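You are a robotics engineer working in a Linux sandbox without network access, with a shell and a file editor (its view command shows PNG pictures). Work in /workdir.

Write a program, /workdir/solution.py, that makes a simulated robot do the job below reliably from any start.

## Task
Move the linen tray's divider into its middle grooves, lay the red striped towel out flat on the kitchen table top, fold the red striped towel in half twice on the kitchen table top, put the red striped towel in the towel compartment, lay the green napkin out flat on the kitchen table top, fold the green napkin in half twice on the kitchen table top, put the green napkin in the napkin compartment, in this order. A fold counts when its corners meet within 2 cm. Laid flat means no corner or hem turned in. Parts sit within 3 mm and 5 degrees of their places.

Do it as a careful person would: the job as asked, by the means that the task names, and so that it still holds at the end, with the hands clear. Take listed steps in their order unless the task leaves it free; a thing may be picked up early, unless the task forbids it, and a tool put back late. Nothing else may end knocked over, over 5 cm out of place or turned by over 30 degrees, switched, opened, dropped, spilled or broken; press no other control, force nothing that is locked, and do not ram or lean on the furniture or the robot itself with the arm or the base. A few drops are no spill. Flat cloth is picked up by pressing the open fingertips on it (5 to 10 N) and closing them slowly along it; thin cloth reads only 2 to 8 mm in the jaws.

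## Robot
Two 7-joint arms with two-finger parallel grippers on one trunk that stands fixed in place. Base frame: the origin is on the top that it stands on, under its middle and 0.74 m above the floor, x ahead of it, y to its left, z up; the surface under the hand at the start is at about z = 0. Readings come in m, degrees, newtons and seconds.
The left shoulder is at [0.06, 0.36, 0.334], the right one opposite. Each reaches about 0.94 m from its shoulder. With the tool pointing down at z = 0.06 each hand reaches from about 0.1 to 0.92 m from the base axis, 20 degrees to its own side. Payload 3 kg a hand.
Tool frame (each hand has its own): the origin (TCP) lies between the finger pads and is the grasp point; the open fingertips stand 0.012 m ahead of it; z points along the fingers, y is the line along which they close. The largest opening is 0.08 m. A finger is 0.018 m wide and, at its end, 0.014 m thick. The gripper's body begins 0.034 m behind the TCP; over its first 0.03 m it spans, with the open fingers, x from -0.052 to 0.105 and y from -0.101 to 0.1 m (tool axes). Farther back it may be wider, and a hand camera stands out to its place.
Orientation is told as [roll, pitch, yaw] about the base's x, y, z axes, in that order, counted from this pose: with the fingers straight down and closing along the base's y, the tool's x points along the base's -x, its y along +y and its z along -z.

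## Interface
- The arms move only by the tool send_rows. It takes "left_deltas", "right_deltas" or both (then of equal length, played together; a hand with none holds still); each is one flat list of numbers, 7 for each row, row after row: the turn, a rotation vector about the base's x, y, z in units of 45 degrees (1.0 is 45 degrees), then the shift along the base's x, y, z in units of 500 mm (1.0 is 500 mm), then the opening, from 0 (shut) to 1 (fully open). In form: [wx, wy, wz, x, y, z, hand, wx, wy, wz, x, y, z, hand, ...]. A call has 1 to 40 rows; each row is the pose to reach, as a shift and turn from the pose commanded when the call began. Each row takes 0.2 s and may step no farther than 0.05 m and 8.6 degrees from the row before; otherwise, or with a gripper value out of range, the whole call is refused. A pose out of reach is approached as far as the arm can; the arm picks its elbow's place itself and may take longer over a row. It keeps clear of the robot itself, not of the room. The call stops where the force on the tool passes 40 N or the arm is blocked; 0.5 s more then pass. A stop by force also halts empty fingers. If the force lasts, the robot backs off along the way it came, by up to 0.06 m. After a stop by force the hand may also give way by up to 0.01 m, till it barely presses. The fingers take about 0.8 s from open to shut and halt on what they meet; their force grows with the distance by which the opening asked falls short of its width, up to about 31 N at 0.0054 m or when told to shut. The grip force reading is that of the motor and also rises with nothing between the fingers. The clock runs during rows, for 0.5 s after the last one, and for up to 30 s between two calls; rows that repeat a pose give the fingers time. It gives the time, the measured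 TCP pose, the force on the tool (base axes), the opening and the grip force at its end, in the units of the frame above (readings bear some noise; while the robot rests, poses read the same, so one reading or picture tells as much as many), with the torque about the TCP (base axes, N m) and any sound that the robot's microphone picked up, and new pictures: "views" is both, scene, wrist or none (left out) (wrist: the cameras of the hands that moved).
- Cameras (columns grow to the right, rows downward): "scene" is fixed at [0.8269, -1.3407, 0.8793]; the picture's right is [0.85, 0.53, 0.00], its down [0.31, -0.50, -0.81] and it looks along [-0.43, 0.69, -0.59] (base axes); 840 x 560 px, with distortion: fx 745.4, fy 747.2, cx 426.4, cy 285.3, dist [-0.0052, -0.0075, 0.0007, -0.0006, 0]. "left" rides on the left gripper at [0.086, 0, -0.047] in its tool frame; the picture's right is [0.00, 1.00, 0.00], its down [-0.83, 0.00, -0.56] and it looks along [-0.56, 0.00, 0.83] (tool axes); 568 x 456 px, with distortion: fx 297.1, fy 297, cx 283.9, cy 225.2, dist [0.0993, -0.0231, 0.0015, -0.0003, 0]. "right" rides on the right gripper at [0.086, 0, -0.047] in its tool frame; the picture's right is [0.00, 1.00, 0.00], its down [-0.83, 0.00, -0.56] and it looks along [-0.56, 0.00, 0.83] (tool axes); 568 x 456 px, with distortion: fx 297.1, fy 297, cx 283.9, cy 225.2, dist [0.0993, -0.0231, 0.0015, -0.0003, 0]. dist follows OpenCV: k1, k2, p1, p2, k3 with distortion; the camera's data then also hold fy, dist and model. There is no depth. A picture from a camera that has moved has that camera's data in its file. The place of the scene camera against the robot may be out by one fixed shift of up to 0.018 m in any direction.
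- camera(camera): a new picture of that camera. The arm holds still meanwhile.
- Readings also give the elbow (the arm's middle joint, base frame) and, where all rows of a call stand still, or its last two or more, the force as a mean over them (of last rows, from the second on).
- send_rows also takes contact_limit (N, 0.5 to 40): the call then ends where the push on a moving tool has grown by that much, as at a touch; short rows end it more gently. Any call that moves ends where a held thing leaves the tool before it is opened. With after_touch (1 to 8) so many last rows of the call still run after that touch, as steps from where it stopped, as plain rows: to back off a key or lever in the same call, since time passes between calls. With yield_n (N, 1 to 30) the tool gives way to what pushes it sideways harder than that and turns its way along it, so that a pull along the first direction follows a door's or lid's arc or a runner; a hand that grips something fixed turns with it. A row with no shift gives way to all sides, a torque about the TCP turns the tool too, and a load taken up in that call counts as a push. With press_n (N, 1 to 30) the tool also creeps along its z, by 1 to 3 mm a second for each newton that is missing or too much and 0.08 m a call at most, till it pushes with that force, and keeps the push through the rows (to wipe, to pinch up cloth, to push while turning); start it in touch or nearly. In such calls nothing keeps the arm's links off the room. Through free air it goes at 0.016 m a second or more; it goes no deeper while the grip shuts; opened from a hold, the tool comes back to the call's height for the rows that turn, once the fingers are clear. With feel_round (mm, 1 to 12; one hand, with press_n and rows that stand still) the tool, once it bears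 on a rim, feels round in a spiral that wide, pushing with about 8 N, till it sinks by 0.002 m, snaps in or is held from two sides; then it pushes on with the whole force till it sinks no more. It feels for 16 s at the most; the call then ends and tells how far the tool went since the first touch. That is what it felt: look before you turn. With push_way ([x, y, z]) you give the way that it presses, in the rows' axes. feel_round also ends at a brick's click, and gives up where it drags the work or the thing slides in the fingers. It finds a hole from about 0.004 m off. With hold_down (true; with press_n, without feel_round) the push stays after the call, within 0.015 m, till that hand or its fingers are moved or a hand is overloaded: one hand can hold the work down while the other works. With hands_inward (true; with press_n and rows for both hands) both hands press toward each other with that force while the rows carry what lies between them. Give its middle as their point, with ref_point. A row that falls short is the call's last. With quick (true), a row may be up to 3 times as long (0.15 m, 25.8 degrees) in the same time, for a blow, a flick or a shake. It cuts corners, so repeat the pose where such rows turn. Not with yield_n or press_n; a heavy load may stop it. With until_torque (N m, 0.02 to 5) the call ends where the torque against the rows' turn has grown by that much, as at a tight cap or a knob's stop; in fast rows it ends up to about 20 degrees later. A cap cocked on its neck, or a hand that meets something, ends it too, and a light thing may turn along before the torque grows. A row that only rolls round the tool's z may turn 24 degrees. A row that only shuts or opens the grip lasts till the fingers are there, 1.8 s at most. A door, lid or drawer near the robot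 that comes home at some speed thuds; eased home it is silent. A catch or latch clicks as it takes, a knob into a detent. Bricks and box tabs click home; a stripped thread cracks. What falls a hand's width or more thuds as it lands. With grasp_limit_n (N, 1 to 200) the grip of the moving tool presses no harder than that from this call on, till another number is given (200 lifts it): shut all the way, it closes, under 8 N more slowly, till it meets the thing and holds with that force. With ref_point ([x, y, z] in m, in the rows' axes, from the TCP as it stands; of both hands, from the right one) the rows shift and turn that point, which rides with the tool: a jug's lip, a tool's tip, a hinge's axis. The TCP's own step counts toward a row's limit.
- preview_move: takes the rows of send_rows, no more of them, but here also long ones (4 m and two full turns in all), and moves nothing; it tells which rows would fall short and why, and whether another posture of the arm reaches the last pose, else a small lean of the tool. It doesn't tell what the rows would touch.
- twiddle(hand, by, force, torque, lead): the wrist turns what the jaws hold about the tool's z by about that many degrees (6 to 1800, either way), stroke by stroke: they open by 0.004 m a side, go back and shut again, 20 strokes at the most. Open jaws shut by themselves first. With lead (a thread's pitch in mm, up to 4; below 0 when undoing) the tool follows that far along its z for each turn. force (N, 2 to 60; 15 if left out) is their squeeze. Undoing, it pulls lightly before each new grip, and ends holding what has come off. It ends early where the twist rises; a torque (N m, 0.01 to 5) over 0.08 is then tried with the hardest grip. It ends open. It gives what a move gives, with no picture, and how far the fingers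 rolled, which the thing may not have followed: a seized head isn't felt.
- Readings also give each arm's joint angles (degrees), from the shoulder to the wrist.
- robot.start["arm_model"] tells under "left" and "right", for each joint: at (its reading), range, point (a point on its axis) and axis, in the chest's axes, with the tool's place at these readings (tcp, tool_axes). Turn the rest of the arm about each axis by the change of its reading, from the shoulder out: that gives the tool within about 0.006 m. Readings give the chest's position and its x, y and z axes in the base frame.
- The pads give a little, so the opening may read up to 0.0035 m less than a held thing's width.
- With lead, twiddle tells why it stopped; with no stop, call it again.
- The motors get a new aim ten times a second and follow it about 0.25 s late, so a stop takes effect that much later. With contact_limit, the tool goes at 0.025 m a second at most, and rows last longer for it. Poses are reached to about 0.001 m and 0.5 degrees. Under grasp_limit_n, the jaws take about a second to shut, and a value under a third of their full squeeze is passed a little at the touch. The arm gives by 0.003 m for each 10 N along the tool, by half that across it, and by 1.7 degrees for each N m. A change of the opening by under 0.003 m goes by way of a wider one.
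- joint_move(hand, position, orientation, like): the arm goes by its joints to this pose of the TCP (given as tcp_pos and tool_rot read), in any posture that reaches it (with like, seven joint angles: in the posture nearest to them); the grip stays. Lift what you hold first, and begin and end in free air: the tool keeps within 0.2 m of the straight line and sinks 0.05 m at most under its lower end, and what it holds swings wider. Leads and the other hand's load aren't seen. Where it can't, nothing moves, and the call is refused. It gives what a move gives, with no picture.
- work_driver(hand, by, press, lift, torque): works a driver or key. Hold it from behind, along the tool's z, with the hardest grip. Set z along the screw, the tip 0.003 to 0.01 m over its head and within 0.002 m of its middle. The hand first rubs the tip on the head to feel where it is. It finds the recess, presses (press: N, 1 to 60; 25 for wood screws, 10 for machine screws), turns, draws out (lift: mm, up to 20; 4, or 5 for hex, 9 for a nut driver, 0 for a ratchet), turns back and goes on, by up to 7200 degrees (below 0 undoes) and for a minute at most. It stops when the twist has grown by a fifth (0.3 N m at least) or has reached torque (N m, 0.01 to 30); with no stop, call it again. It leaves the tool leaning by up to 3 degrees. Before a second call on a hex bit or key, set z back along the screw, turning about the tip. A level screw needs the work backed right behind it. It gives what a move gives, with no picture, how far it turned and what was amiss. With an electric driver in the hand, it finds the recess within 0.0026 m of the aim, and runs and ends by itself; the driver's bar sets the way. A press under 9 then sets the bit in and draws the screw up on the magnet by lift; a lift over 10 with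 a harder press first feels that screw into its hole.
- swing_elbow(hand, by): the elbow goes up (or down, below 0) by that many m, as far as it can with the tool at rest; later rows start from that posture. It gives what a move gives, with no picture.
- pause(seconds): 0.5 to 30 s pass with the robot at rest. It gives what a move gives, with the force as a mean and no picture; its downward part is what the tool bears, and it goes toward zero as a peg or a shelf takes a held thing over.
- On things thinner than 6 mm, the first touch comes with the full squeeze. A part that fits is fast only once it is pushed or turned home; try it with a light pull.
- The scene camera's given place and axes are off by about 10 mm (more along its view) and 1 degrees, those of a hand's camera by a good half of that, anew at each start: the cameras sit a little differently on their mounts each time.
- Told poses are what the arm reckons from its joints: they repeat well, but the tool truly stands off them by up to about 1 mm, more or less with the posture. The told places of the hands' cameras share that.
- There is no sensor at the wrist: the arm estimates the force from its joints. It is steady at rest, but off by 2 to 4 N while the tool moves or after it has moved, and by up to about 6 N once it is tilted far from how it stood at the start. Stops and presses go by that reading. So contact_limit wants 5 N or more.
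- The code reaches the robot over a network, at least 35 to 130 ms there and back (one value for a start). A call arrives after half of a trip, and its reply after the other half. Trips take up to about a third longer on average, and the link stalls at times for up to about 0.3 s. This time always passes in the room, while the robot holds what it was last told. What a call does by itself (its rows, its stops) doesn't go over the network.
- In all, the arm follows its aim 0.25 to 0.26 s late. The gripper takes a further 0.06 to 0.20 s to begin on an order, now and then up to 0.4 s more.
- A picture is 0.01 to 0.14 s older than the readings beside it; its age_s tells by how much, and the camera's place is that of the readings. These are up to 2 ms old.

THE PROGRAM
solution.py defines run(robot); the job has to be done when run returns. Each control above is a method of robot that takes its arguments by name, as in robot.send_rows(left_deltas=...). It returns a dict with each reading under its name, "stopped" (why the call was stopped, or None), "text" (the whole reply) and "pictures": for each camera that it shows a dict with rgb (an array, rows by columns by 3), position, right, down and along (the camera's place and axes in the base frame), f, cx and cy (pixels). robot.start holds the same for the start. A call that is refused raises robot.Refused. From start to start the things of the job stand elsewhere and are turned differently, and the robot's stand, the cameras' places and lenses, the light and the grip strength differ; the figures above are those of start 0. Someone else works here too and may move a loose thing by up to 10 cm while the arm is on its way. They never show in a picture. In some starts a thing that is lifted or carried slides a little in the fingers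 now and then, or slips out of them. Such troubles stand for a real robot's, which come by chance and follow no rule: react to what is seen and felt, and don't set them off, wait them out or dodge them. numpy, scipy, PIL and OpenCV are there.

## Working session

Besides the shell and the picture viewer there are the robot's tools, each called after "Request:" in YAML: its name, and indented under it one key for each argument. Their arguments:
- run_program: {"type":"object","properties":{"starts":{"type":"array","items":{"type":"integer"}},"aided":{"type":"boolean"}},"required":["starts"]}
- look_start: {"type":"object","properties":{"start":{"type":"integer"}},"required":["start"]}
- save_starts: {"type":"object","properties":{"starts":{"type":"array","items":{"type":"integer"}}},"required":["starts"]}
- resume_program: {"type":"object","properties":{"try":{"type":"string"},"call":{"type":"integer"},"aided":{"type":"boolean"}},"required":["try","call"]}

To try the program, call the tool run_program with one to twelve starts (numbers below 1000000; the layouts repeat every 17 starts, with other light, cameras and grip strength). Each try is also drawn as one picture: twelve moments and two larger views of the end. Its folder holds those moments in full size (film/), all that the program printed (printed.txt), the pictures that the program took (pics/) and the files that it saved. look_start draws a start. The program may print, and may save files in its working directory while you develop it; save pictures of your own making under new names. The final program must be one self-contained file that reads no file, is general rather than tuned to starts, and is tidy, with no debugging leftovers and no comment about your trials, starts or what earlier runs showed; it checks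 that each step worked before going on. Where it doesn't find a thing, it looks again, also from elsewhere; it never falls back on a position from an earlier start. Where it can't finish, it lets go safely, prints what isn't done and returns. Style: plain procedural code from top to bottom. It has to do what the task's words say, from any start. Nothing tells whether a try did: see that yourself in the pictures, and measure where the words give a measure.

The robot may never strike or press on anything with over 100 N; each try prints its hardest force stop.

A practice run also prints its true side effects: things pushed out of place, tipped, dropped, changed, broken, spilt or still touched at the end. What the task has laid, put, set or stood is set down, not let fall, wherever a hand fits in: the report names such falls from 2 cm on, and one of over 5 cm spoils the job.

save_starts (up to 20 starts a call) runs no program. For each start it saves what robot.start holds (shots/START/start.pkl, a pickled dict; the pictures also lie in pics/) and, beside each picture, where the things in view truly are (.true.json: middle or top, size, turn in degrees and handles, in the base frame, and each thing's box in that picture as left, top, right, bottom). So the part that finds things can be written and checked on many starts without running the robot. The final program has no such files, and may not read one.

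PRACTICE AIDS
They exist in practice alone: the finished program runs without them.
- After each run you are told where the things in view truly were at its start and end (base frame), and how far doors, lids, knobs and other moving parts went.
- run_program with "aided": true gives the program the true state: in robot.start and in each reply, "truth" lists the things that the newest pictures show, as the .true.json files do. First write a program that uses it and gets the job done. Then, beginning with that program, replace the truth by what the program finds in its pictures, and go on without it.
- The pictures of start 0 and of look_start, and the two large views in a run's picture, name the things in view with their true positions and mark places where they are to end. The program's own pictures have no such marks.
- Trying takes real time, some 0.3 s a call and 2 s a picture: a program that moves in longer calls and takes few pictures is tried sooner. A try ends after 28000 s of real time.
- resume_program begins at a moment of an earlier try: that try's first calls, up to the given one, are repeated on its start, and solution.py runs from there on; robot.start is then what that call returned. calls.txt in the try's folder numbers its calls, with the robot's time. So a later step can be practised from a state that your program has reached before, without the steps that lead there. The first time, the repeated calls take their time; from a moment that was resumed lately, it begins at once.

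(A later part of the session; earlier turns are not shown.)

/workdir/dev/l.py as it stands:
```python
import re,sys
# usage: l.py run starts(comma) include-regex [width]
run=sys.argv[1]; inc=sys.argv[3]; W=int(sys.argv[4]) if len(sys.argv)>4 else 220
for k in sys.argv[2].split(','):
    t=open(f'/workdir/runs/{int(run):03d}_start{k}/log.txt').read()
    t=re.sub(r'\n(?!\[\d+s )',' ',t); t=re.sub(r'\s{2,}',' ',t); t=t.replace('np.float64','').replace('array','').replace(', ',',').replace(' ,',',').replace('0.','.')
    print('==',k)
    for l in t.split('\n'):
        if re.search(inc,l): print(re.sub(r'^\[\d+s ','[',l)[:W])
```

Request:
run_program:
  starts: [0,1,2,3,4,5,6,7,8,9,10,11]
  aided: true

```text
start 0: the program ran to its end; ended at 1004 s after 594 calls; force stops 10, the hardest at 40 N; side effects: linen divider is still touched; picture: runs/010_start0/film.png
truly, at the start (base frame, m): tray divider middle [0.243, -0.097, 0.045], turned 90.0 degrees; red striped towel middle [0.242, -0.696, 0.016], its own corners [[0.243, -0.768, 0.003], [0.321, -0.677, 0.001], [0.282, -0.594, 0.01], [0.106, -0.653, 0.002]], 27% lying open; towel compartment top [0.457, -0.097, 0.006], turned 90.0 degrees; green napkin middle [0.517, -0.743, 0.021], its own corners [[0.494, -0.744, 0.001], [0.532, -0.615, 0.001], [0.465, -0.693, 0.001], [0.52, -0.891, 0.002]], 24% lying open; napkin compartment top [0.249, -0.097, 0.006], turned 90.0 degrees; linen tray middle [0.353, -0.097, 0.028], turned 90.0 degrees
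truly, at the end (base frame, m): tray divider middle [0.327, -0.096, 0.07], turned 91.0 degrees; red striped towel middle [0.242, -0.696, 0.016], its own corners [[0.243, -0.768, 0.003], [0.321, -0.677, 0.001], [0.282, -0.594, 0.01], [0.106, -0.653, 0.002]], 27% lying open; kitchen table top top [0.198, -0.182, 0.0], turned 90.0 degrees; towel compartment top [0.458, -0.101, 0.006], turned 90.0 degrees; green napkin middle [0.517, -0.743, 0.021], its own corners [[0.494, -0.744, 0.001], [0.532, -0.615, 0.001], [0.465, -0.693, 0.001], [0.52, -0.891, 0.002]], 24% lying open; napkin compartment top [0.25, -0.101, 0.006], turned 90.0 degrees; linen tray middle [0.354, -0.101, 0.028], turned 90.0 degrees

start 1: the program ran to its end; ended at 299 s after 198 calls; force stops 1, the hardest at 40 N; side effects: none; picture: runs/010_start1/film.png
truly, at the start (base frame, m): tray divider middle [0.243, -0.097, 0.045], turned 90.0 degrees; red striped towel middle [0.225, -0.643, 0.02], its own corners [[0.232, -0.697, 0.001], [0.302, -0.623, 0.001], [0.263, -0.549, 0.004], [0.102, -0.661, 0.001]], 26% lying open; towel compartment top [0.457, -0.097, 0.006], turned 90.0 degrees; green napkin middle [0.451, -0.733, 0.02], its own corners [[0.429, -0.718, 0.001], [0.467, -0.613, 0.001], [0.404, -0.693, 0.011], [0.468, -0.877, 0.001]], 18% lying open; napkin compartment top [0.249, -0.097, 0.006], turned 90.0 degrees; linen tray middle [0.353, -0.097, 0.028], turned 90.0 degrees
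truly, at the end (base frame, m): tray divider middle [0.317, -0.088, 0.035], turned 90.0 degrees; red striped towel middle [0.225, -0.643, 0.02], its own corners [[0.232, -0.697, 0.001], [0.302, -0.623, 0.001], [0.263, -0.549, 0.004], [0.102, -0.661, 0.001]], 26% lying open; kitchen table top top [0.198, -0.182, 0.0], turned 90.0 degrees; towel compartment top [0.457, -0.096, 0.006], turned 90.0 degrees; green napkin middle [0.451, -0.733, 0.02], its own corners [[0.429, -0.718, 0.001], [0.467, -0.613, 0.001], [0.404, -0.693, 0.011], [0.468, -0.877, 0.001]], 18% lying open; napkin compartment top [0.249, -0.097, 0.006], turned 90.0 degrees; linen tray middle [0.353, -0.097, 0.028], turned 90.0 degrees

start 2: the program ran to its end; ended at 157 s after 87 calls; force stops 4, the hardest at 40 N; side effects: none; picture: runs/010_start2/film.png
truly, at the start (base frame, m): tray divider middle [0.243, -0.097, 0.045], turned 90.0 degrees; red striped towel middle [0.224, -0.733, 0.021], its own corners [[0.272, -0.824, 0.003], [0.265, -0.71, 0.002], [0.262, -0.61, 0.001], [0.102, -0.802, 0.001]], 27% lying open; kitchen table top top [0.198, -0.182, 0.0], turned 90.0 degrees; towel compartment top [0.457, -0.097, 0.006], turned 90.0 degrees; green napkin middle [0.517, -0.711, 0.022], its own corners [[0.496, -0.722, 0.003], [0.533, -0.599, 0.001], [0.48, -0.676, 0.001], [0.491, -0.859, 0.002]], 24% lying open; napkin compartment top [0.249, -0.097, 0.006], turned 90.0 degrees; linen tray middle [0.353, -0.097, 0.028], turned 90.0 degrees
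truly, at the end (base frame, m): tray divider middle [0.356, -0.097, 0.045], turned 90.0 degrees; red striped towel middle [0.224, -0.733, 0.021], its own corners [[0.272, -0.824, 0.003], [0.265, -0.71, 0.002], [0.262, -0.61, 0.001], [0.102, -0.802, 0.001]], 27% lying open; kitchen table top top [0.198, -0.182, 0.0], turned 90.0 degrees; towel compartment top [0.46, -0.097, 0.006], turned 90.0 degrees; green napkin middle [0.517, -0.711, 0.022], its own corners [[0.496, -0.722, 0.003], [0.533, -0.599, 0.001], [0.48, -0.676, 0.001], [0.491, -0.859, 0.002]], 24% lying open; napkin compartment top [0.252, -0.097, 0.006], turned 90.0 degrees; linen tray middle [0.356, -0.097, 0.028], turned 90.0 degrees

start 3: the program ran to its end; ended at 148 s after 83 calls; force stops 1, the hardest at 40 N; side effects: none; picture: runs/010_start3/film.png
truly, at the start (base frame, m): tray divider middle [0.243, -0.097, 0.045], turned 90.0 degrees; red striped towel middle [0.198, -0.708, 0.018], its own corners [[0.206, -0.763, 0.001], [0.273, -0.662, 0.001], [0.196, -0.601, 0.001], [0.033, -0.769, 0.002]], 30% lying open; towel compartment top [0.457, -0.097, 0.006], turned 90.0 degrees; green napkin middle [0.507, -0.746, 0.018], its own corners [[0.48, -0.727, 0.001], [0.501, -0.607, 0.001], [0.464, -0.699, 0.024], [0.555, -0.888, 0.003]], 21% lying open; napkin compartment top [0.249, -0.097, 0.006], turned 90.0 degrees; linen tray middle [0.353, -0.097, 0.028], turned 90.0 degrees
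truly, at the end (base frame, m): tray divider middle [0.354, -0.097, 0.045], turned 90.0 degrees; red striped towel middle [0.198, -0.708, 0.018], its own corners [[0.206, -0.763, 0.001], [0.273, -0.662, 0.001], [0.196, -0.601, 0.001], [0.033, -0.769, 0.002]], 30% lying open; kitchen table top top [0.198, -0.182, 0.0], turned 90.0 degrees; towel compartment top [0.458, -0.097, 0.006], turned 90.0 degrees; green napkin middle [0.507, -0.746, 0.018], its own corners [[0.48, -0.727, 0.001], [0.501, -0.607, 0.001], [0.464, -0.699, 0.024], [0.555, -0.888, 0.003]], 21% lying open; napkin compartment top [0.25, -0.097, 0.006], turned 90.0 degrees; linen tray middle [0.354, -0.097, 0.028], turned 90.0 degrees

start 4: the program ran to its end; ended at 1116 s after 652 calls; force stops 7, the hardest at 40 N; side effects: linen divider is still touched; picture: runs/010_start4/film.png
truly, at the start (base frame, m): tray divider middle [0.243, -0.097, 0.045], turned 90.0 degrees; red striped towel middle [0.161, -0.679, 0.021], its own corners [[0.186, -0.796, 0.011], [0.218, -0.662, 0.001], [0.224, -0.55, 0.001], [0.007, -0.657, 0.001]], 27% lying open; towel compartment top [0.457, -0.097, 0.006], turned 90.0 degrees; green napkin middle [0.46, -0.648, 0.025], its own corners [[0.423, -0.663, 0.001], [0.419, -0.552, 0.001], [0.415, -0.633, 0.049], [0.516, -0.65, 0.001]], 17% lying open; napkin compartment top [0.249, -0.097, 0.006], turned 90.0 degrees; linen tray middle [0.353, -0.097, 0.028], turned 90.0 degrees
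truly, at the end (base frame, m): tray divider middle [0.326, -0.09, 0.07], turned 89.0 degrees; red striped towel middle [0.161, -0.679, 0.021], its own corners [[0.186, -0.796, 0.011], [0.218, -0.662, 0.001], [0.224, -0.55, 0.001], [0.007, -0.657, 0.001]], 27% lying open; kitchen table top top [0.198, -0.182, 0.0], turned 90.0 degrees; towel compartment top [0.457, -0.099, 0.006], turned 90.0 degrees; green napkin middle [0.46, -0.648, 0.025], its own corners [[0.423, -0.663, 0.001], [0.419, -0.552, 0.001], [0.415, -0.633, 0.049], [0.516, -0.65, 0.001]], 17% lying open; napkin compartment top [0.249, -0.099, 0.006], turned 90.0 degrees; linen tray middle [0.353, -0.099, 0.028], turned 90.0 degrees

start 5: the program ran to its end; ended at 160 s after 83 calls; force stops 1, the hardest at 40 N; side effects: none; picture: runs/010_start5/film.png
truly, at the start (base frame, m): tray divider middle [0.243, -0.097, 0.045], turned 90.0 degrees; red striped towel middle [0.226, -0.686, 0.02], its own corners [[0.218, -0.763, 0.001], [0.294, -0.673, 0.002], [0.276, -0.601, 0.001], [0.064, -0.698, 0.001]], 28% lying open; green napkin middle [0.497, -0.721, 0.023], its own corners [[0.471, -0.701, 0.001], [0.52, -0.604, 0.001], [0.446, -0.659, 0.001], [0.486, -0.852, 0.001]], 20% lying open; linen tray middle [0.353, -0.097, 0.028], turned 90.0 degrees
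truly, at the end (base frame, m): tray divider middle [0.351, -0.097, 0.045], turned 90.0 degrees; red striped towel middle [0.226, -0.686, 0.02], its own corners [[0.218, -0.763, 0.001], [0.294, -0.673, 0.002], [0.276, -0.601, 0.001], [0.064, -0.698, 0.001]], 28% lying open; kitchen table top top [0.198, -0.182, 0.0], turned 90.0 degrees; towel compartment top [0.456, -0.097, 0.006], turned 90.0 degrees; green napkin middle [0.497, -0.721, 0.023], its own corners [[0.471, -0.701, 0.001], [0.52, -0.604, 0.001], [0.446, -0.659, 0.001], [0.486, -0.852, 0.001]], 20% lying open; napkin compartment top [0.248, -0.097, 0.006], turned 90.0 degrees; linen tray middle [0.352, -0.097, 0.028], turned 90.0 degrees

start 6: the program ran to its end; ended at 147 s after 77 calls; force stops 4, the hardest at 40 N; side effects: none; picture: runs/010_start6/film.png
truly, at the start (base frame, m): tray divider middle [0.243, -0.097, 0.045], turned 90.0 degrees; red striped towel middle [0.222, -0.716, 0.016], its own corners [[0.248, -0.799, 0.001], [0.307, -0.679, 0.001], [0.227, -0.609, 0.007], [0.049, -0.738, 0.003]], 30% lying open; towel compartment top [0.457, -0.097, 0.006], turned 90.0 degrees; green napkin middle [0.451, -0.733, 0.02], its own corners [[0.429, -0.718, 0.001], [0.467, -0.613, 0.001], [0.404, -0.693, 0.011], [0.468, -0.877, 0.001]], 18% lying open; napkin compartment top [0.249, -0.097, 0.006], turned 90.0 degrees; linen tray middle [0.353, -0.097, 0.028], turned 90.0 degrees
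truly, at the end (base frame, m): tray divider middle [0.356, -0.097, 0.045], turned 90.0 degrees; red striped towel middle [0.222, -0.716, 0.016], its own corners [[0.248, -0.799, 0.001], [0.307, -0.679, 0.001], [0.227, -0.609, 0.007], [0.049, -0.738, 0.003]], 30% lying open; kitchen table top top [0.198, -0.182, 0.0], turned 90.0 degrees; towel compartment top [0.46, -0.097, 0.006], turned 90.0 degrees; green napkin middle [0.451, -0.733, 0.02], its own corners [[0.429, -0.718, 0.001], [0.467, -0.613, 0.001], [0.404, -0.693, 0.011], [0.468, -0.877, 0.001]], 18% lying open; napkin compartment top [0.252, -0.098, 0.006], turned 90.0 degrees; linen tray middle [0.356, -0.097, 0.028], turned 90.0 degrees

start 7: the program ran to its end; ended at 151 s after 82 calls; force stops 3, the hardest at 40 N; side effects: none; picture: runs/010_start7/film.png
truly, at the start (base frame, m): tray divider middle [0.243, -0.097, 0.045], turned 90.0 degrees; red striped towel middle [0.181, -0.701, 0.018], its own corners [[0.2, -0.785, 0.004], [0.24, -0.661, 0.001], [0.173, -0.59, 0.003], [0.014, -0.75, 0.001]], 30% lying open; towel compartment top [0.457, -0.097, 0.006], turned 90.0 degrees; green napkin middle [0.481, -0.708, 0.024], its own corners [[0.439, -0.716, 0.001], [0.438, -0.601, 0.001], [0.449, -0.694, 0.057], [0.508, -0.817, 0.001]], 17% lying open; napkin compartment top [0.249, -0.097, 0.006], turned 90.0 degrees; linen tray middle [0.353, -0.097, 0.028], turned 90.0 degrees
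truly, at the end (base frame, m): tray divider middle [0.35, -0.098, 0.045], turned 90.0 degrees; red striped towel middle [0.181, -0.701, 0.018], its own corners [[0.2, -0.785, 0.004], [0.24, -0.661, 0.001], [0.173, -0.59, 0.003], [0.014, -0.75, 0.001]], 30% lying open; kitchen table top top [0.198, -0.182, 0.0], turned 90.0 degrees; towel compartment top [0.454, -0.099, 0.006], turned 90.0 degrees; green napkin middle [0.481, -0.708, 0.024], its own corners [[0.439, -0.716, 0.001], [0.438, -0.601, 0.001], [0.449, -0.694, 0.057], [0.508, -0.817, 0.001]], 17% lying open; napkin compartment top [0.246, -0.099, 0.006], turned 90.0 degrees; linen tray middle [0.35, -0.099, 0.028], turned 90.0 degrees

start 8: the program ran to its end; ended at 148 s after 83 calls; force stops 2, the hardest at 40 N; side effects: none; picture: runs/010_start8/film.png
truly, at the start (base frame, m): tray divider middle [0.243, -0.097, 0.045], turned 90.0 degrees; red striped towel middle [0.178, -0.674, 0.016], its own corners [[0.197, -0.75, 0.001], [0.277, -0.643, 0.001], [0.192, -0.558, 0.015], [0.015, -0.692, 0.001]], 32% lying open; towel compartment top [0.457, -0.097, 0.006], turned 90.0 degrees; green napkin middle [0.502, -0.695, 0.024], its own corners [[0.468, -0.682, 0.001], [0.519, -0.575, 0.001], [0.452, -0.665, 0.035], [0.508, -0.843, 0.001]], 19% lying open; napkin compartment top [0.249, -0.097, 0.006], turned 90.0 degrees; linen tray middle [0.353, -0.097, 0.028], turned 90.0 degrees
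truly, at the end (base frame, m): tray divider middle [0.358, -0.096, 0.045], turned 90.0 degrees; red striped towel middle [0.178, -0.674, 0.016], its own corners [[0.197, -0.75, 0.001], [0.277, -0.643, 0.001], [0.192, -0.558, 0.015], [0.015, -0.692, 0.001]], 32% lying open; kitchen table top top [0.198, -0.182, 0.0], turned 90.0 degrees; towel compartment top [0.461, -0.097, 0.006], turned 90.0 degrees; green napkin middle [0.502, -0.695, 0.024], its own corners [[0.468, -0.682, 0.001], [0.519, -0.575, 0.001], [0.452, -0.665, 0.035], [0.508, -0.843, 0.001]], 19% lying open; napkin compartment top [0.253, -0.096, 0.006], turned 90.0 degrees; linen tray middle [0.357, -0.096, 0.028], turned 90.0 degrees

start 9: the program ran to its end; ended at 151 s after 81 calls; force stops 4, the hardest at 40 N; side effects: none; picture: runs/010_start9/film.png
truly, at the start (base frame, m): tray divider middle [0.243, -0.097, 0.045], turned 90.0 degrees; red striped towel middle [0.22, -0.716, 0.021], its own corners [[0.228, -0.819, 0.008], [0.294, -0.709, 0.002], [0.269, -0.61, 0.006], [0.09, -0.738, 0.001]], 26% lying open; towel compartment top [0.457, -0.097, 0.006], turned 90.0 degrees; green napkin middle [0.486, -0.739, 0.02], its own corners [[0.449, -0.729, 0.001], [0.48, -0.606, 0.001], [0.431, -0.697, 0.022], [0.529, -0.884, 0.001]], 18% lying open; napkin compartment top [0.249, -0.097, 0.006], turned 90.0 degrees; linen tray middle [0.353, -0.097, 0.028], turned 90.0 degrees
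truly, at the end (base frame, m): tray divider middle [0.353, -0.097, 0.045], turned 90.0 degrees; red striped towel middle [0.22, -0.716, 0.021], its own corners [[0.228, -0.819, 0.008], [0.294, -0.709, 0.002], [0.269, -0.61, 0.006], [0.09, -0.738, 0.001]], 26% lying open; kitchen table top top [0.198, -0.182, 0.0], turned 90.0 degrees; towel compartment top [0.457, -0.097, 0.006], turned 90.0 degrees; green napkin middle [0.486, -0.739, 0.02], its own corners [[0.449, -0.729, 0.001], [0.48, -0.606, 0.001], [0.431, -0.697, 0.022], [0.529, -0.884, 0.001]], 18% lying open; napkin compartment top [0.249, -0.097, 0.006], turned 90.0 degrees; linen tray middle [0.353, -0.097, 0.028], turned 90.0 degrees

start 10: the program ran to its end; ended at 140 s after 77 calls; force stops 5, the hardest at 40 N; side effects: none; picture: runs/010_start10/film.png
truly, at the start (base frame, m): tray divider middle [0.243, -0.097, 0.045], turned 90.0 degrees; red striped towel middle [0.195, -0.642, 0.02], its own corners [[0.23, -0.735, 0.008], [0.247, -0.613, 0.001], [0.199, -0.528, 0.002], [0.029, -0.683, 0.002]], 30% lying open; towel compartment top [0.457, -0.097, 0.006], turned 90.0 degrees; green napkin middle [0.489, -0.682, 0.028], its own corners [[0.454, -0.665, 0.001], [0.514, -0.572, 0.001], [0.465, -0.617, 0.025], [0.543, -0.79, 0.006]], 17% lying open; napkin compartment top [0.249, -0.097, 0.006], turned 90.0 degrees; linen tray middle [0.353, -0.097, 0.028], turned 90.0 degrees
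truly, at the end (base frame, m): tray divider middle [0.354, -0.097, 0.045], turned 90.0 degrees; red striped towel middle [0.195, -0.642, 0.02], its own corners [[0.23, -0.735, 0.008], [0.247, -0.613, 0.001], [0.199, -0.528, 0.002], [0.029, -0.683, 0.002]], 30% lying open; kitchen table top top [0.198, -0.182, 0.0], turned 90.0 degrees; towel compartment top [0.458, -0.097, 0.006], turned 90.0 degrees; green napkin middle [0.489, -0.682, 0.028], its own corners [[0.454, -0.665, 0.001], [0.514, -0.572, 0.001], [0.465, -0.617, 0.025], [0.543, -0.79, 0.006]], 17% lying open; napkin compartment top [0.25, -0.097, 0.006], turned 90.0 degrees; linen tray middle [0.354, -0.097, 0.028], turned 90.0 degrees

start 11: the program ran to its end; ended at 144 s after 76 calls; force stops 3, the hardest at 40 N; side effects: none; picture: runs/010_start11/film.png
truly, at the start (base frame, m): tray divider middle [0.243, -0.097, 0.045], turned 90.0 degrees; red striped towel middle [0.253, -0.695, 0.019], its own corners [[0.273, -0.785, 0.011], [0.331, -0.656, 0.001], [0.264, -0.584, 0.001], [0.13, -0.721, 0.015]], 28% lying open; towel compartment top [0.457, -0.097, 0.006], turned 90.0 degrees; green napkin middle [0.451, -0.733, 0.02], its own corners [[0.429, -0.718, 0.001], [0.467, -0.613, 0.001], [0.404, -0.693, 0.011], [0.468, -0.877, 0.001]], 18% lying open; napkin compartment top [0.249, -0.097, 0.006], turned 90.0 degrees; linen tray middle [0.353, -0.097, 0.028], turned 90.0 degrees
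truly, at the end (base frame, m): tray divider middle [0.353, -0.096, 0.045], turned 90.0 degrees; red striped towel middle [0.253, -0.695, 0.019], its own corners [[0.273, -0.785, 0.011], [0.331, -0.656, 0.001], [0.264, -0.584, 0.001], [0.13, -0.721, 0.015]], 28% lying open; kitchen table top top [0.198, -0.182, 0.0], turned 90.0 degrees; towel compartment top [0.457, -0.097, 0.006], turned 90.0 degrees; green napkin middle [0.451, -0.733, 0.02], its own corners [[0.429, -0.718, 0.001], [0.467, -0.613, 0.001], [0.404, -0.693, 0.011], [0.468, -0.877, 0.001]], 18% lying open; napkin compartment top [0.249, -0.097, 0.006], turned 90.0 degrees; linen tray middle [0.353, -0.097, 0.028], turned 90.0 degrees
```

```bash
cd /workdir; python3 dev/l.py 010 2,3,5,6,7,8,9,10,11 'lane|STEP|FAILED|!!|TROUBLE' 400 | grep -v "changed by as much" | sed -E 's/stopped in row/row/; s/the force on the tool passed 40 N/F40/; s/;.*measured one//; s/ w\.[0-9]+ g[0-9]+//g; s/ q\[[^]]*\]//g' | cut -c1-200 | head -90
```

```text
== 2
[.0 c0] lane {'lane': 2,'cloth': 'towel','duck': 0,'tilt': 0,'bias': 0}
[24.9 c18] !! row 7 (left hand): the held thing left the tool [] L [.283,-.096,.124] [0,0,-89] F[0,0,-1]
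[24.9 c18] TROUBLE row 7 (left hand): the held thing left the tool
[45.9 c33] STEP fold1
[58.1 c37] !! row 10 (right hand): the force on the tool passed its limit at 40 N (the readings are from after th [] R [.301,.312,.013] [0,0,0] F[1,-1,0]
[63.5 c40] !! row 9 (left hand): the force on the tool passed its limit at 40 N (the readings are from after the [] L [.57,.308,.012] [0,0,179] F[-1,0,1]
[7.9 c42] !! out of reach ['right hand out of reach,approached as far as the arm can: row 17 (row 17: the arm would meet the other arm; short by .011 m and .0 degrees)'] L [.576,.199,.25] [0,0,179] F[
[73.6 c45] !! out of reach ['right hand out of reach,approached as far as the arm can: row 1 (row 1: the arm would meet the other arm; short by .015 m and .0 degrees)'] L [.577,.184,.25] [0,0,179] F[0
[73.6 c45] FAILED fold1 Trouble('out of reach') L [.577,.184,.25] [0,0,179] F[0,0,0] R [.306,.208,.25] [0,0,0] F[0,-1,1]
[76.0 c47] !! out of reach ['right hand out of reach,approached as far as the arm can: row 1 (row 1: the arm would meet the other arm; short by .024 m and .0 degrees)'] L [.576,.19,.255] [0,-1,-172] F
[86.4 c51] STEP fold2
[96.4 c56] !! row 5 (right hand): the force on the tool passed its limit at 40 N (the readings are from after the [] R [.449,.163,.013] [0,0,90] F[-1,0,2]
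[97.5 c57] !! row 1 (right hand): the force on the tool passed its limit at 40 N (the readings are from after the [] R [.449,.163,.013] [0,0,90] F[0,-2,0]
[119.6 c69] STEP carry
== 3
[.0 c0] lane {'lane': 3,'cloth': 'napkin','duck': 0,'tilt': 0,'bias': 0}
[38.8 c26] STEP fold1
[54.9 c33] !! row 9 (left hand): the force on the tool passed its limit at 40 N (the readings are from after the [] L [.571,.326,.012] [0,0,179] F[-1,0,0]
[77.0 c43] STEP fold2
[84.5 c47] !! out of reach ['right hand out of reach,approached as far as the arm can: row 1 (row 1: the arm would meet the other arm; short by .005 m and .0 degrees)'] R [.436,.161,.034] [0,0,89] F[-
[109.9 c61] STEP carry
[141.2 c75] !! out of reach ["right hand out of reach,approached as far as the arm can: row 2 (row 2: the arm would meet the robot's body; short by .011 m and .0 degrees)"] L [.191,.004,.065] [0,0,-90
[143.9 c78] !! out of reach ['right hand out of reach,approached as far as the arm can: row 1 (row 1: joint 4 at its end (1 is at the shoulder); short by .014 m and .0 degrees)'] L [.19,.004,.073] [0,
[143.9 c78] FAILED carry Trouble('out of reach') L [.19,.004,.073] [0,0,-90] F[0,0,0] R [.191,-.126,.053] [0,0,89] F[0,0,0]
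[145.4 c80] !! out of reach ['right hand out of reach,approached as far as the arm can: row 1 (row 1: joint 4 at its end (1 is at the shoulder); short by .036 m and 7.0 degrees)'] L [.191,.004,.102] [
[147.9 c83] !! out of reach ['right hand out of reach,approached as far as the arm can: row 1 (row 1: joint 4 at its end (1 is at the shoulder); short by .036 m and 7.0 degrees)'] L [.191,.004,.122] [
== 5
[.0 c0] lane {'lane': 5,'cloth': 'napkin','duck': 15,'tilt': 5,'bias': 5}
[38.6 c25] STEP fold1
[79.6 c42] STEP fold2
[89.7 c47] !! row 4 (right hand): the force on the tool passed its limit at 40 N (the readings are from after the [] R [.436,.162,.013] [0,-5,89] F[0,0,0]
[115.1 c60] STEP carry
[143.2 c72] !! out of reach ['right hand out of reach,approached as far as the arm can: row 16 (row 16: joint 4 at its end (1 is at the shoulder); short by .013 m and .0 degrees)'] L [.223,.002,.062] 
[152.5 c79] !! out of reach ['left hand out of reach,approached as far as the arm can: row 3 (row 3: the arm would meet the other arm; short by .0 m and 4.0 degrees)','right hand out of reach,approach
== 6
[.0 c0] lane {'lane': 6,'cloth': 'towel','duck': 30,'tilt': 15,'bias': 8}
[38.6 c25] STEP fold1
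[48.8 c29] !! row 5 (right hand): the force on the tool passed its limit at 40 N (the readings are from after the [] R [.3,.311,.012] [0,0,0] F[0,0,0]
[52.9 c32] !! row 6 (left hand): the force on the tool passed its limit at 40 N (the readings are from after the [] L [.571,.31,.012] [0,0,-179] F[1,-1,2]
[76.3 c42] STEP fold2
[86.2 c47] !! row 5 (right hand): the force on the tool passed its limit at 40 N (the readings are from after the [] R [.447,.162,.012] [0,-4,90] F[1,0,-1]
[91.5 c50] !! row 8 (left hand): the force on the tool passed its limit at 40 N (the readings are from after the [] L [.445,.339,.013] [0,-4,-90] F[0,0,2]
[11.7 c60] STEP carry
== 7
[.0 c0] lane {'lane': 7,'cloth': 'napkin','duck': 30,'tilt': 15,'bias': 8}
[38.4 c25] STEP fold1
[48.8 c29] !! row 6 (right hand): the force on the tool passed its limit at 40 N (the readings are from after the [] R [.28,.326,.012] [0,0,0] F[-1,0,2]
[52.6 c32] !! row 5 (left hand): the force on the tool passed its limit at 40 N (the readings are from after the [] L [.569,.325,.013] [0,0,-179] F[-1,0,0]
[74.7 c42] STEP fold2
[84.6 c47] !! row 6 (right hand): the force on the tool passed its limit at 40 N (the readings are from after the [] R [.436,.164,.014] [0,-14,89] F[0,0,4]
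[108.5 c60] STEP carry
[138.6 c72] !! out of reach ['left hand out of reach,approached as far as the arm can: row 12 (row 12: joint 1 at its end (1 is at the shoulder); short by .009 m and .0 degrees)'] L [.276,.004,.112] [
[141.0 c75] !! out of reach ['left hand out of reach,approached as far as the arm can: row 1 (row 1: joint 1 at its end (1 is at the shoulder); short by .011 m and .0 degrees)'] L [.274,.004,.112] [0,
[141.0 c75] FAILED carry Trouble('out of reach') L [.274,.004,.112] [0,-23,-90] F[0,1,0] R [.264,-.124,.101] [0,-6,89] F[0,0,2]
[144.6 c78] !! out of reach ['left hand out of reach,approached as far as the arm can: row 3 (row 3: the arm would meet the other arm; short by .011 m and 2.0 degrees)'] L [.289,-.02,.191] [0,6,-90] F
== 8
[.0 c0] lane {'lane': 8,'cloth': 'towel','duck': 0,'tilt': 10,'bias': 10}
[39.2 c26] STEP fold1
[53.8 c33] !! row 5 (left hand): the force on the tool passed its limit at 40 N (the readings are from after the [] L [.57,.311,.012] [0,0,179] F[1,0,0]
[58.8 c35] !! out of reach ['right hand out of reach,approached as far as the arm can: row 16 (row 16: the arm would meet the other arm; short by .007 m and .0 degrees)'] L [.574,.22,.25] [0,0,-179] F
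[61.4 c38] !! out of reach ['right hand out of reach,approached as far as the arm can: row 1 (row 1: the arm would meet the other arm; short by .004 m and .0 degrees)'] L [.575,.221,.25] [0,0,-179] F[
[61.4 c38] FAILED fold1 Trouble('out of reach') L [.575,.221,.25] [0,0,-179] F[1,0,0] R [.306,.224,.25] [0,0,0] F[-1,0,2]
[64.4 c40] !! out of reach ['right hand out of reach,approached as far as the arm can: row 1 (row 1: the arm would meet the other arm; short by .025 m and .0 degrees)'] L [.574,.224,.254] [0,-1,-172] 
[73.4 c44] STEP fold2
[84.0 c49] !! row 5 (right hand): the force on the tool passed its limit at 40 N (the readings are from after the [] R [.447,.162,.013] [0,-2,89] F[-1,0,1]
[11.4 c64] STEP carry
== 9
[.0 c0] lane {'lane': 9,'cloth': 'napkin','duck': 0,'tilt': 10,'bias': 10}
[37.5 c24] STEP fold1
[48.8 c28] !! row 9 (right hand): the force on the tool passed its limit at 40 N (the readings are from after the [] R [.28,.326,.012] [0,0,0] F[-1,3,2]
[52.8 c31] !! row 6 (left hand): the force on the tool passed its limit at 40 N (the readings are from after the [] L [.571,.326,.012] [0,0,179] F[-2,0,1]
[75.6 c41] STEP fold2
[86.2 c46] !! row 5 (right hand): the force on the tool passed its limit at 40 N (the readings are from after the [] R [.439,.164,.014] [0,-9,90] F[-1,2,1]
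[9.5 c49] !! row 5 (left hand): the force on the tool passed its limit at 40 N (the readings are from after the [] L [.436,.29,.014] [0,-10,-90] F[1,0,0]
[11.1 c59] STEP carry
[145.0 c74] !! out of reach ["left hand out of reach,approached as far as the arm can: row 2 (row 2: the arm would meet the robot's body; short by .043 m and .0 degrees)"] L [.193,.031,.116] [0,-20,-9
[146.8 c76] !! out of reach ["left hand out of reach,approached as far as the arm can: row 1 (row 1: the arm would meet the robot's body; short by .037 m and .0 degrees)"] L [.194,.034,.12] [0,-20,-90
[146.8 c76] FAILED carry Trouble('out of reach') L [.194,.034,.12] [0,-20,-90] F[0,0,-1] R [.189,-.122,.082] [0,0,89] F[-1,2,0]
[148.3 c78] !! out of reach ["left hand out of reach,approached as far as the arm can: row 1 (row 1: the arm would meet the robot's body; short by .013 m and 7.0 degrees)"] L [.194,.034,.12] [0,-20,-9
[151.4 c81] !! out of reach ["left hand out of reach,approached as far as the arm can: row 1 (row 1: the arm would meet the robot's body; short by .013 m and 7.0 degrees)"] L [.194,.034,.12] [0,-20,-9
== 10
[.0 c0] lane {'lane': 10,'cloth': 'towel','duck': 15,'tilt': 5,'bias': 0}
[36.8 c25] STEP fold1
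[46.6 c29] !! row 6 (right hand): the force on the tool passed its limit at 40 N (the readings are from after the [] R [.301,.312,.012] [0,0,0] F[0,0,1]
[5.7 c32] !! row 7 (left hand): the force on the tool passed its limit at 40 N (the readings are from after the [] L [.57,.311,.012] [0,0,-180] F[0,0,1]
[73.3 c42] STEP fold2
[83.0 c47] !! row 5 (right hand): the force on the tool passed its limit at 40 N (the readings are from after the [] R [.447,.164,.012] [0,0,89] F[0,0,2]
[84.3 c48] !! row 1 (right hand): the force on the tool passed its limit at 40 N (the readings are from after the [] R [.447,.164,.012] [0,0,89] F[-1,0,0]
[87.8 c50] !! row 7 (left hand): the force on the tool passed its limit at 40 N (the readings are from after the [] L [.445,.341,.013] [0,-1,-89] F[1,0,0]
```

```bash
cd /workdir; python3 dev/l.py 010 0,1,4 'seat|div grip|TROUBLE|touch|groove|divider' 75 | awk '/^==/{n=0} {if(n++<32) print}' | sed -E 's/ w\.[0-9]+.*//' | tr '\n' ' ' | sed 's/==/\n==/g' | cut -c1-1700; echo;  python3 dev/l.py 010 2,3,5,6,7,8,9,10,11 'seat' 45 | tr '\n' ' '
```

```text
== 0 [19.2 c13] divider [-.113,-.093] 1.8288 [19.2 c13] groove -.0004 .8696 [19.2 c13] groove .0003 .311 [19.2 c13] divider [-.113,-.092] 1.511 [22.4 c15] divider edge -.1105 8.2468 [25.0 c17] div grip L [.244,-.098,.068] [0,0,-89] F[2,-1,0] [28.9 c19] touch L [.353,-.097,.114] [0,0,-89] F[-2,-2,-1] [3.0 c20] touch L [.353,-.096,.112] [0,0,-89] F[0,-3,-1] [3.0 c20] seat 0 0 .1124 [33.3 c22] touch L [.354,-.096,.092] [0,0,-89] F[0,-1,0] [34.3 c23] touch L [.354,-.096,.092] [0,0,-89] F[0,-2,0] [34.3 c23] seat 0 0 .092 [38.9 c25] touch L [.323,-.096,.106] [0,0,-89] F[0,-2,0] [42.3 c27] touch L [.352,-.097,.092] [0,0,-89] F[0,-1,2] [43.4 c28] touch L [.352,-.097,.092] [0,0,-89] F[0,-1,0] [43.4 c28] seat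 -1 0 .0918 [47.5 c30] touch L [.323,-.097,.106] [0,0,-89] F[1,-2,0] [5.6 c32] touch L [.355,-.097,.092] [0,0,-89] F[0,-2,0] [51.7 c33] touch L [.355,-.097,.092] [0,0,-89] F[0,-2,0] [51.7 c33] seat 1 0 .0919 [55.8 c35] touch L [.322,-.097,.106] [0,0,-89] F[0,-2,0] [58.9 c37] touch L [.353,-.095,.092] [0,0,-89] F[1,-3,2] [6.0 c38] touch L [.354,-.095,.092] [0,0,-89] F[0,-2,2] [6.0 c38] seat 0 1 .0917 [64.1 c40] touch L [.323,-.096,.106] [0,0,-89] F[-1,-2,0] [67.2 c42] touch L [.354,-.098,.092] [0,0,-89] F[0,-1,2] [68.3 c43] touch L [.354,-.098,.092] [0,0,-89] F[0,-1,2] [68.3 c43] seat 0 -1 .0915 [72.4 c45] touch L [.324,-.096,.106] [0,0,-89] F[1,-1,0] [75.6 c47] touch L [.352,-.098,.092] [0,0,-89] F[1,-2,0] [76.7 c48] touch L [.352,-.098,.092] [0,0,-89] F[0,-1,0] 
== 1 [19.7 c13] divider [-.112,-.095] 9.4005 [19.7 c13] groove .0005 .7317 [19.7 c13] groove -.0004 .2179 [19.7 c13] divider [-.112,-.094] 9.2541 [22.0 c15] divider edge -.1097 7.1264 [24.7 c17] div grip L [.244,-.1,.068] [0,0,-89] F[-2,1,0] [28.7 c19] touch L [.353,-.098,.113] [0,0,-89] F[0,1,0] [3.0 c20] touch L [.353,-.098,.11] [0,0,-89] F[0,1,-1] [3.0 c20] seat 0 0 .1098 [34.1 c22] touch L [.323,-.098,.121] [0,0,-89] F[0,1,-1] [35.2 c23] touch L [.323,-.098,.119] [0,0,-89] F[0,1,0] [38.2 c25] touch L [.353,-.098,.111] [0,0,-89] F[0,0,-2] [4.1 c26] touch L [.354,-.098,.091] [0,0,-89] F[0,0,1] [41.1 c27] touch L [.353,-.098,.091] [0,0,-89] F[0,0,0] [41.1 c27] seat 0 0 .0908 [45.8 c29] touch L [.322,-.098,.107] [0,0,-89] F[0,0,-1] [49.1 c31] touch L [.352,-.098,.091] [0,0,-89] F[-1,0,0] [5.1 c32] touch L [.352,-.098,.091] [0,0,-89] F[-1,0,-1] [5.1 c32] seat -1 0 .0909 [54.3 c34] touch L [.323,-.097,.106] [0,0,-89] F[0,0,0] [57.5 c36] touch L [.354,-.098,.091] [0,0,-89] F[-1,0,0] [58.6 c37] touch L [.354,-.098,.091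] [0,0,-89] F[-1,0,0] [58.6 c37] seat 1 0 .0907 [62.7 c39] touch L [.323,-.098,.107] [0,0,-89] F[0,1,0] [65.9 c41] touch L [.353,-.097,.091] [0,0,-89] F[0,0,0] [67.0 c42] touch L [.353,-.097,.091] [0,0,-89] F[0,0,0] [67.0 c42] seat 0 1 .0909 [71.2 c44] touch L [.322,-.098,.107] [0,0,-89] F[0,0,0] [74.4 c46] touch L [.353,-.098,.09] [0,0,-89] F[0,0,0] [75.4 c47] touch L [.353,-.098,.09] [0,0,-89] F[0,0,0] [75.4 c47] seat 0 -1 .0905 
== 4 [18.1 c13] divider [-.112,-.092] 1.0757 [18.1 c13] groove .0007 .716 [18.1 c13] groove .0006 .247 [18.1 c13] divider [-.113,-.092] 1.0151 [2.4 c15] divider edge -.1106 8.5019 [22.6 c17] div grip L [.243,-.098,.068] [0,0,-89] F[0,-1,2] [26.6 c19] touch L [.352,-.097,.112] [0,0,-89] F[1,0,-2] [28.4 c20] touch L [.353,-.097,.091] [0,0,-89] F[-1,0,2] [29.5 c21] touch L [.353,-.097,.091] [0,0,-89] F[0,0,0] [29.5 c21] seat 0 0 .0913 [34.0 c23] touch L [.323,-.097,.107] [0,0,-89] F[0,1,0] [37.2 c25] touch L [.352,-.097,.091] [0,0,-89] F[-1,-2,0] [38.2 c26] touch L [.352,-.097,.091] [0,0,-89] F[0,-1,0] [38.2 c26] seat 0 0 .0912 [42.5 c28] touch L [.322,-.096,.106] [0,0,-89] F[-2,0,-1] [45.8 c30] touch L [.351,-.097,.091] [0,0,-89] F[0,0,-1] [46.8 c31] touch L [.352,-.097,.091] [0,0,-89] F[0,-1,0] [46.8 c31] seat -1 0 .0913 [51.0 c33] touch L [.323,-.097,.107] [0,0,-89] F[0,1,0] [54.1 c35] touch L [.354,-.097,.091] [0,0,-89] F[-1,0,0] [55.1 c36] touch L [.354,-.097,.091] [0,0,-89] F[-1,0,-1] [55.1 c36] seat 1 0 .0911 [59.2 c38] touch L [.322,-.097,.106] [0,0,-89] F[0,-1,0] [62.5 c40] touch L [.352,-.096,.091] [0,0,-90] F[-2,-1,0] [63.5 c41] touch L [.352,-.096,.091] [0,0,-90] F[-1,1,0] [63.5 c41] seat 0 1 .0913 [67.7 c43] touch L [.323,-.096,.106] [0,0,-90] F[0,0,0] [7.8 c45] touch L [.353,-.098,.091] [0,0,-90] F[-1,0,1] [71.9 c46] touch L [.353,-.098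,.091] [0,0,-90] F[0,0,-1] [71.9 c46] seat 0 -1 .0909 [76.2 c48] touch L [.322,-.097,.107] [0,0,-90] F[-1,0,0] 

== 2 [38.2 c28] seat 0 0 .0676 == 3 [31.6 c21] seat 0 0 .068 == 5 [3.0 c20] seat 0 0 .0674 == 6 [31.3 c20] seat 0 0 .0676 == 7 [31.1 c20] seat 0 0 .0664 == 8 [3.9 c21] seat 0 0 .0676 == 9 [29.3 c19] seat 0 0 .0674 == 10 [28.4 c20] seat 0 0 .0681 == 11 [31.2 c20] seat 0 0 .0676 
```

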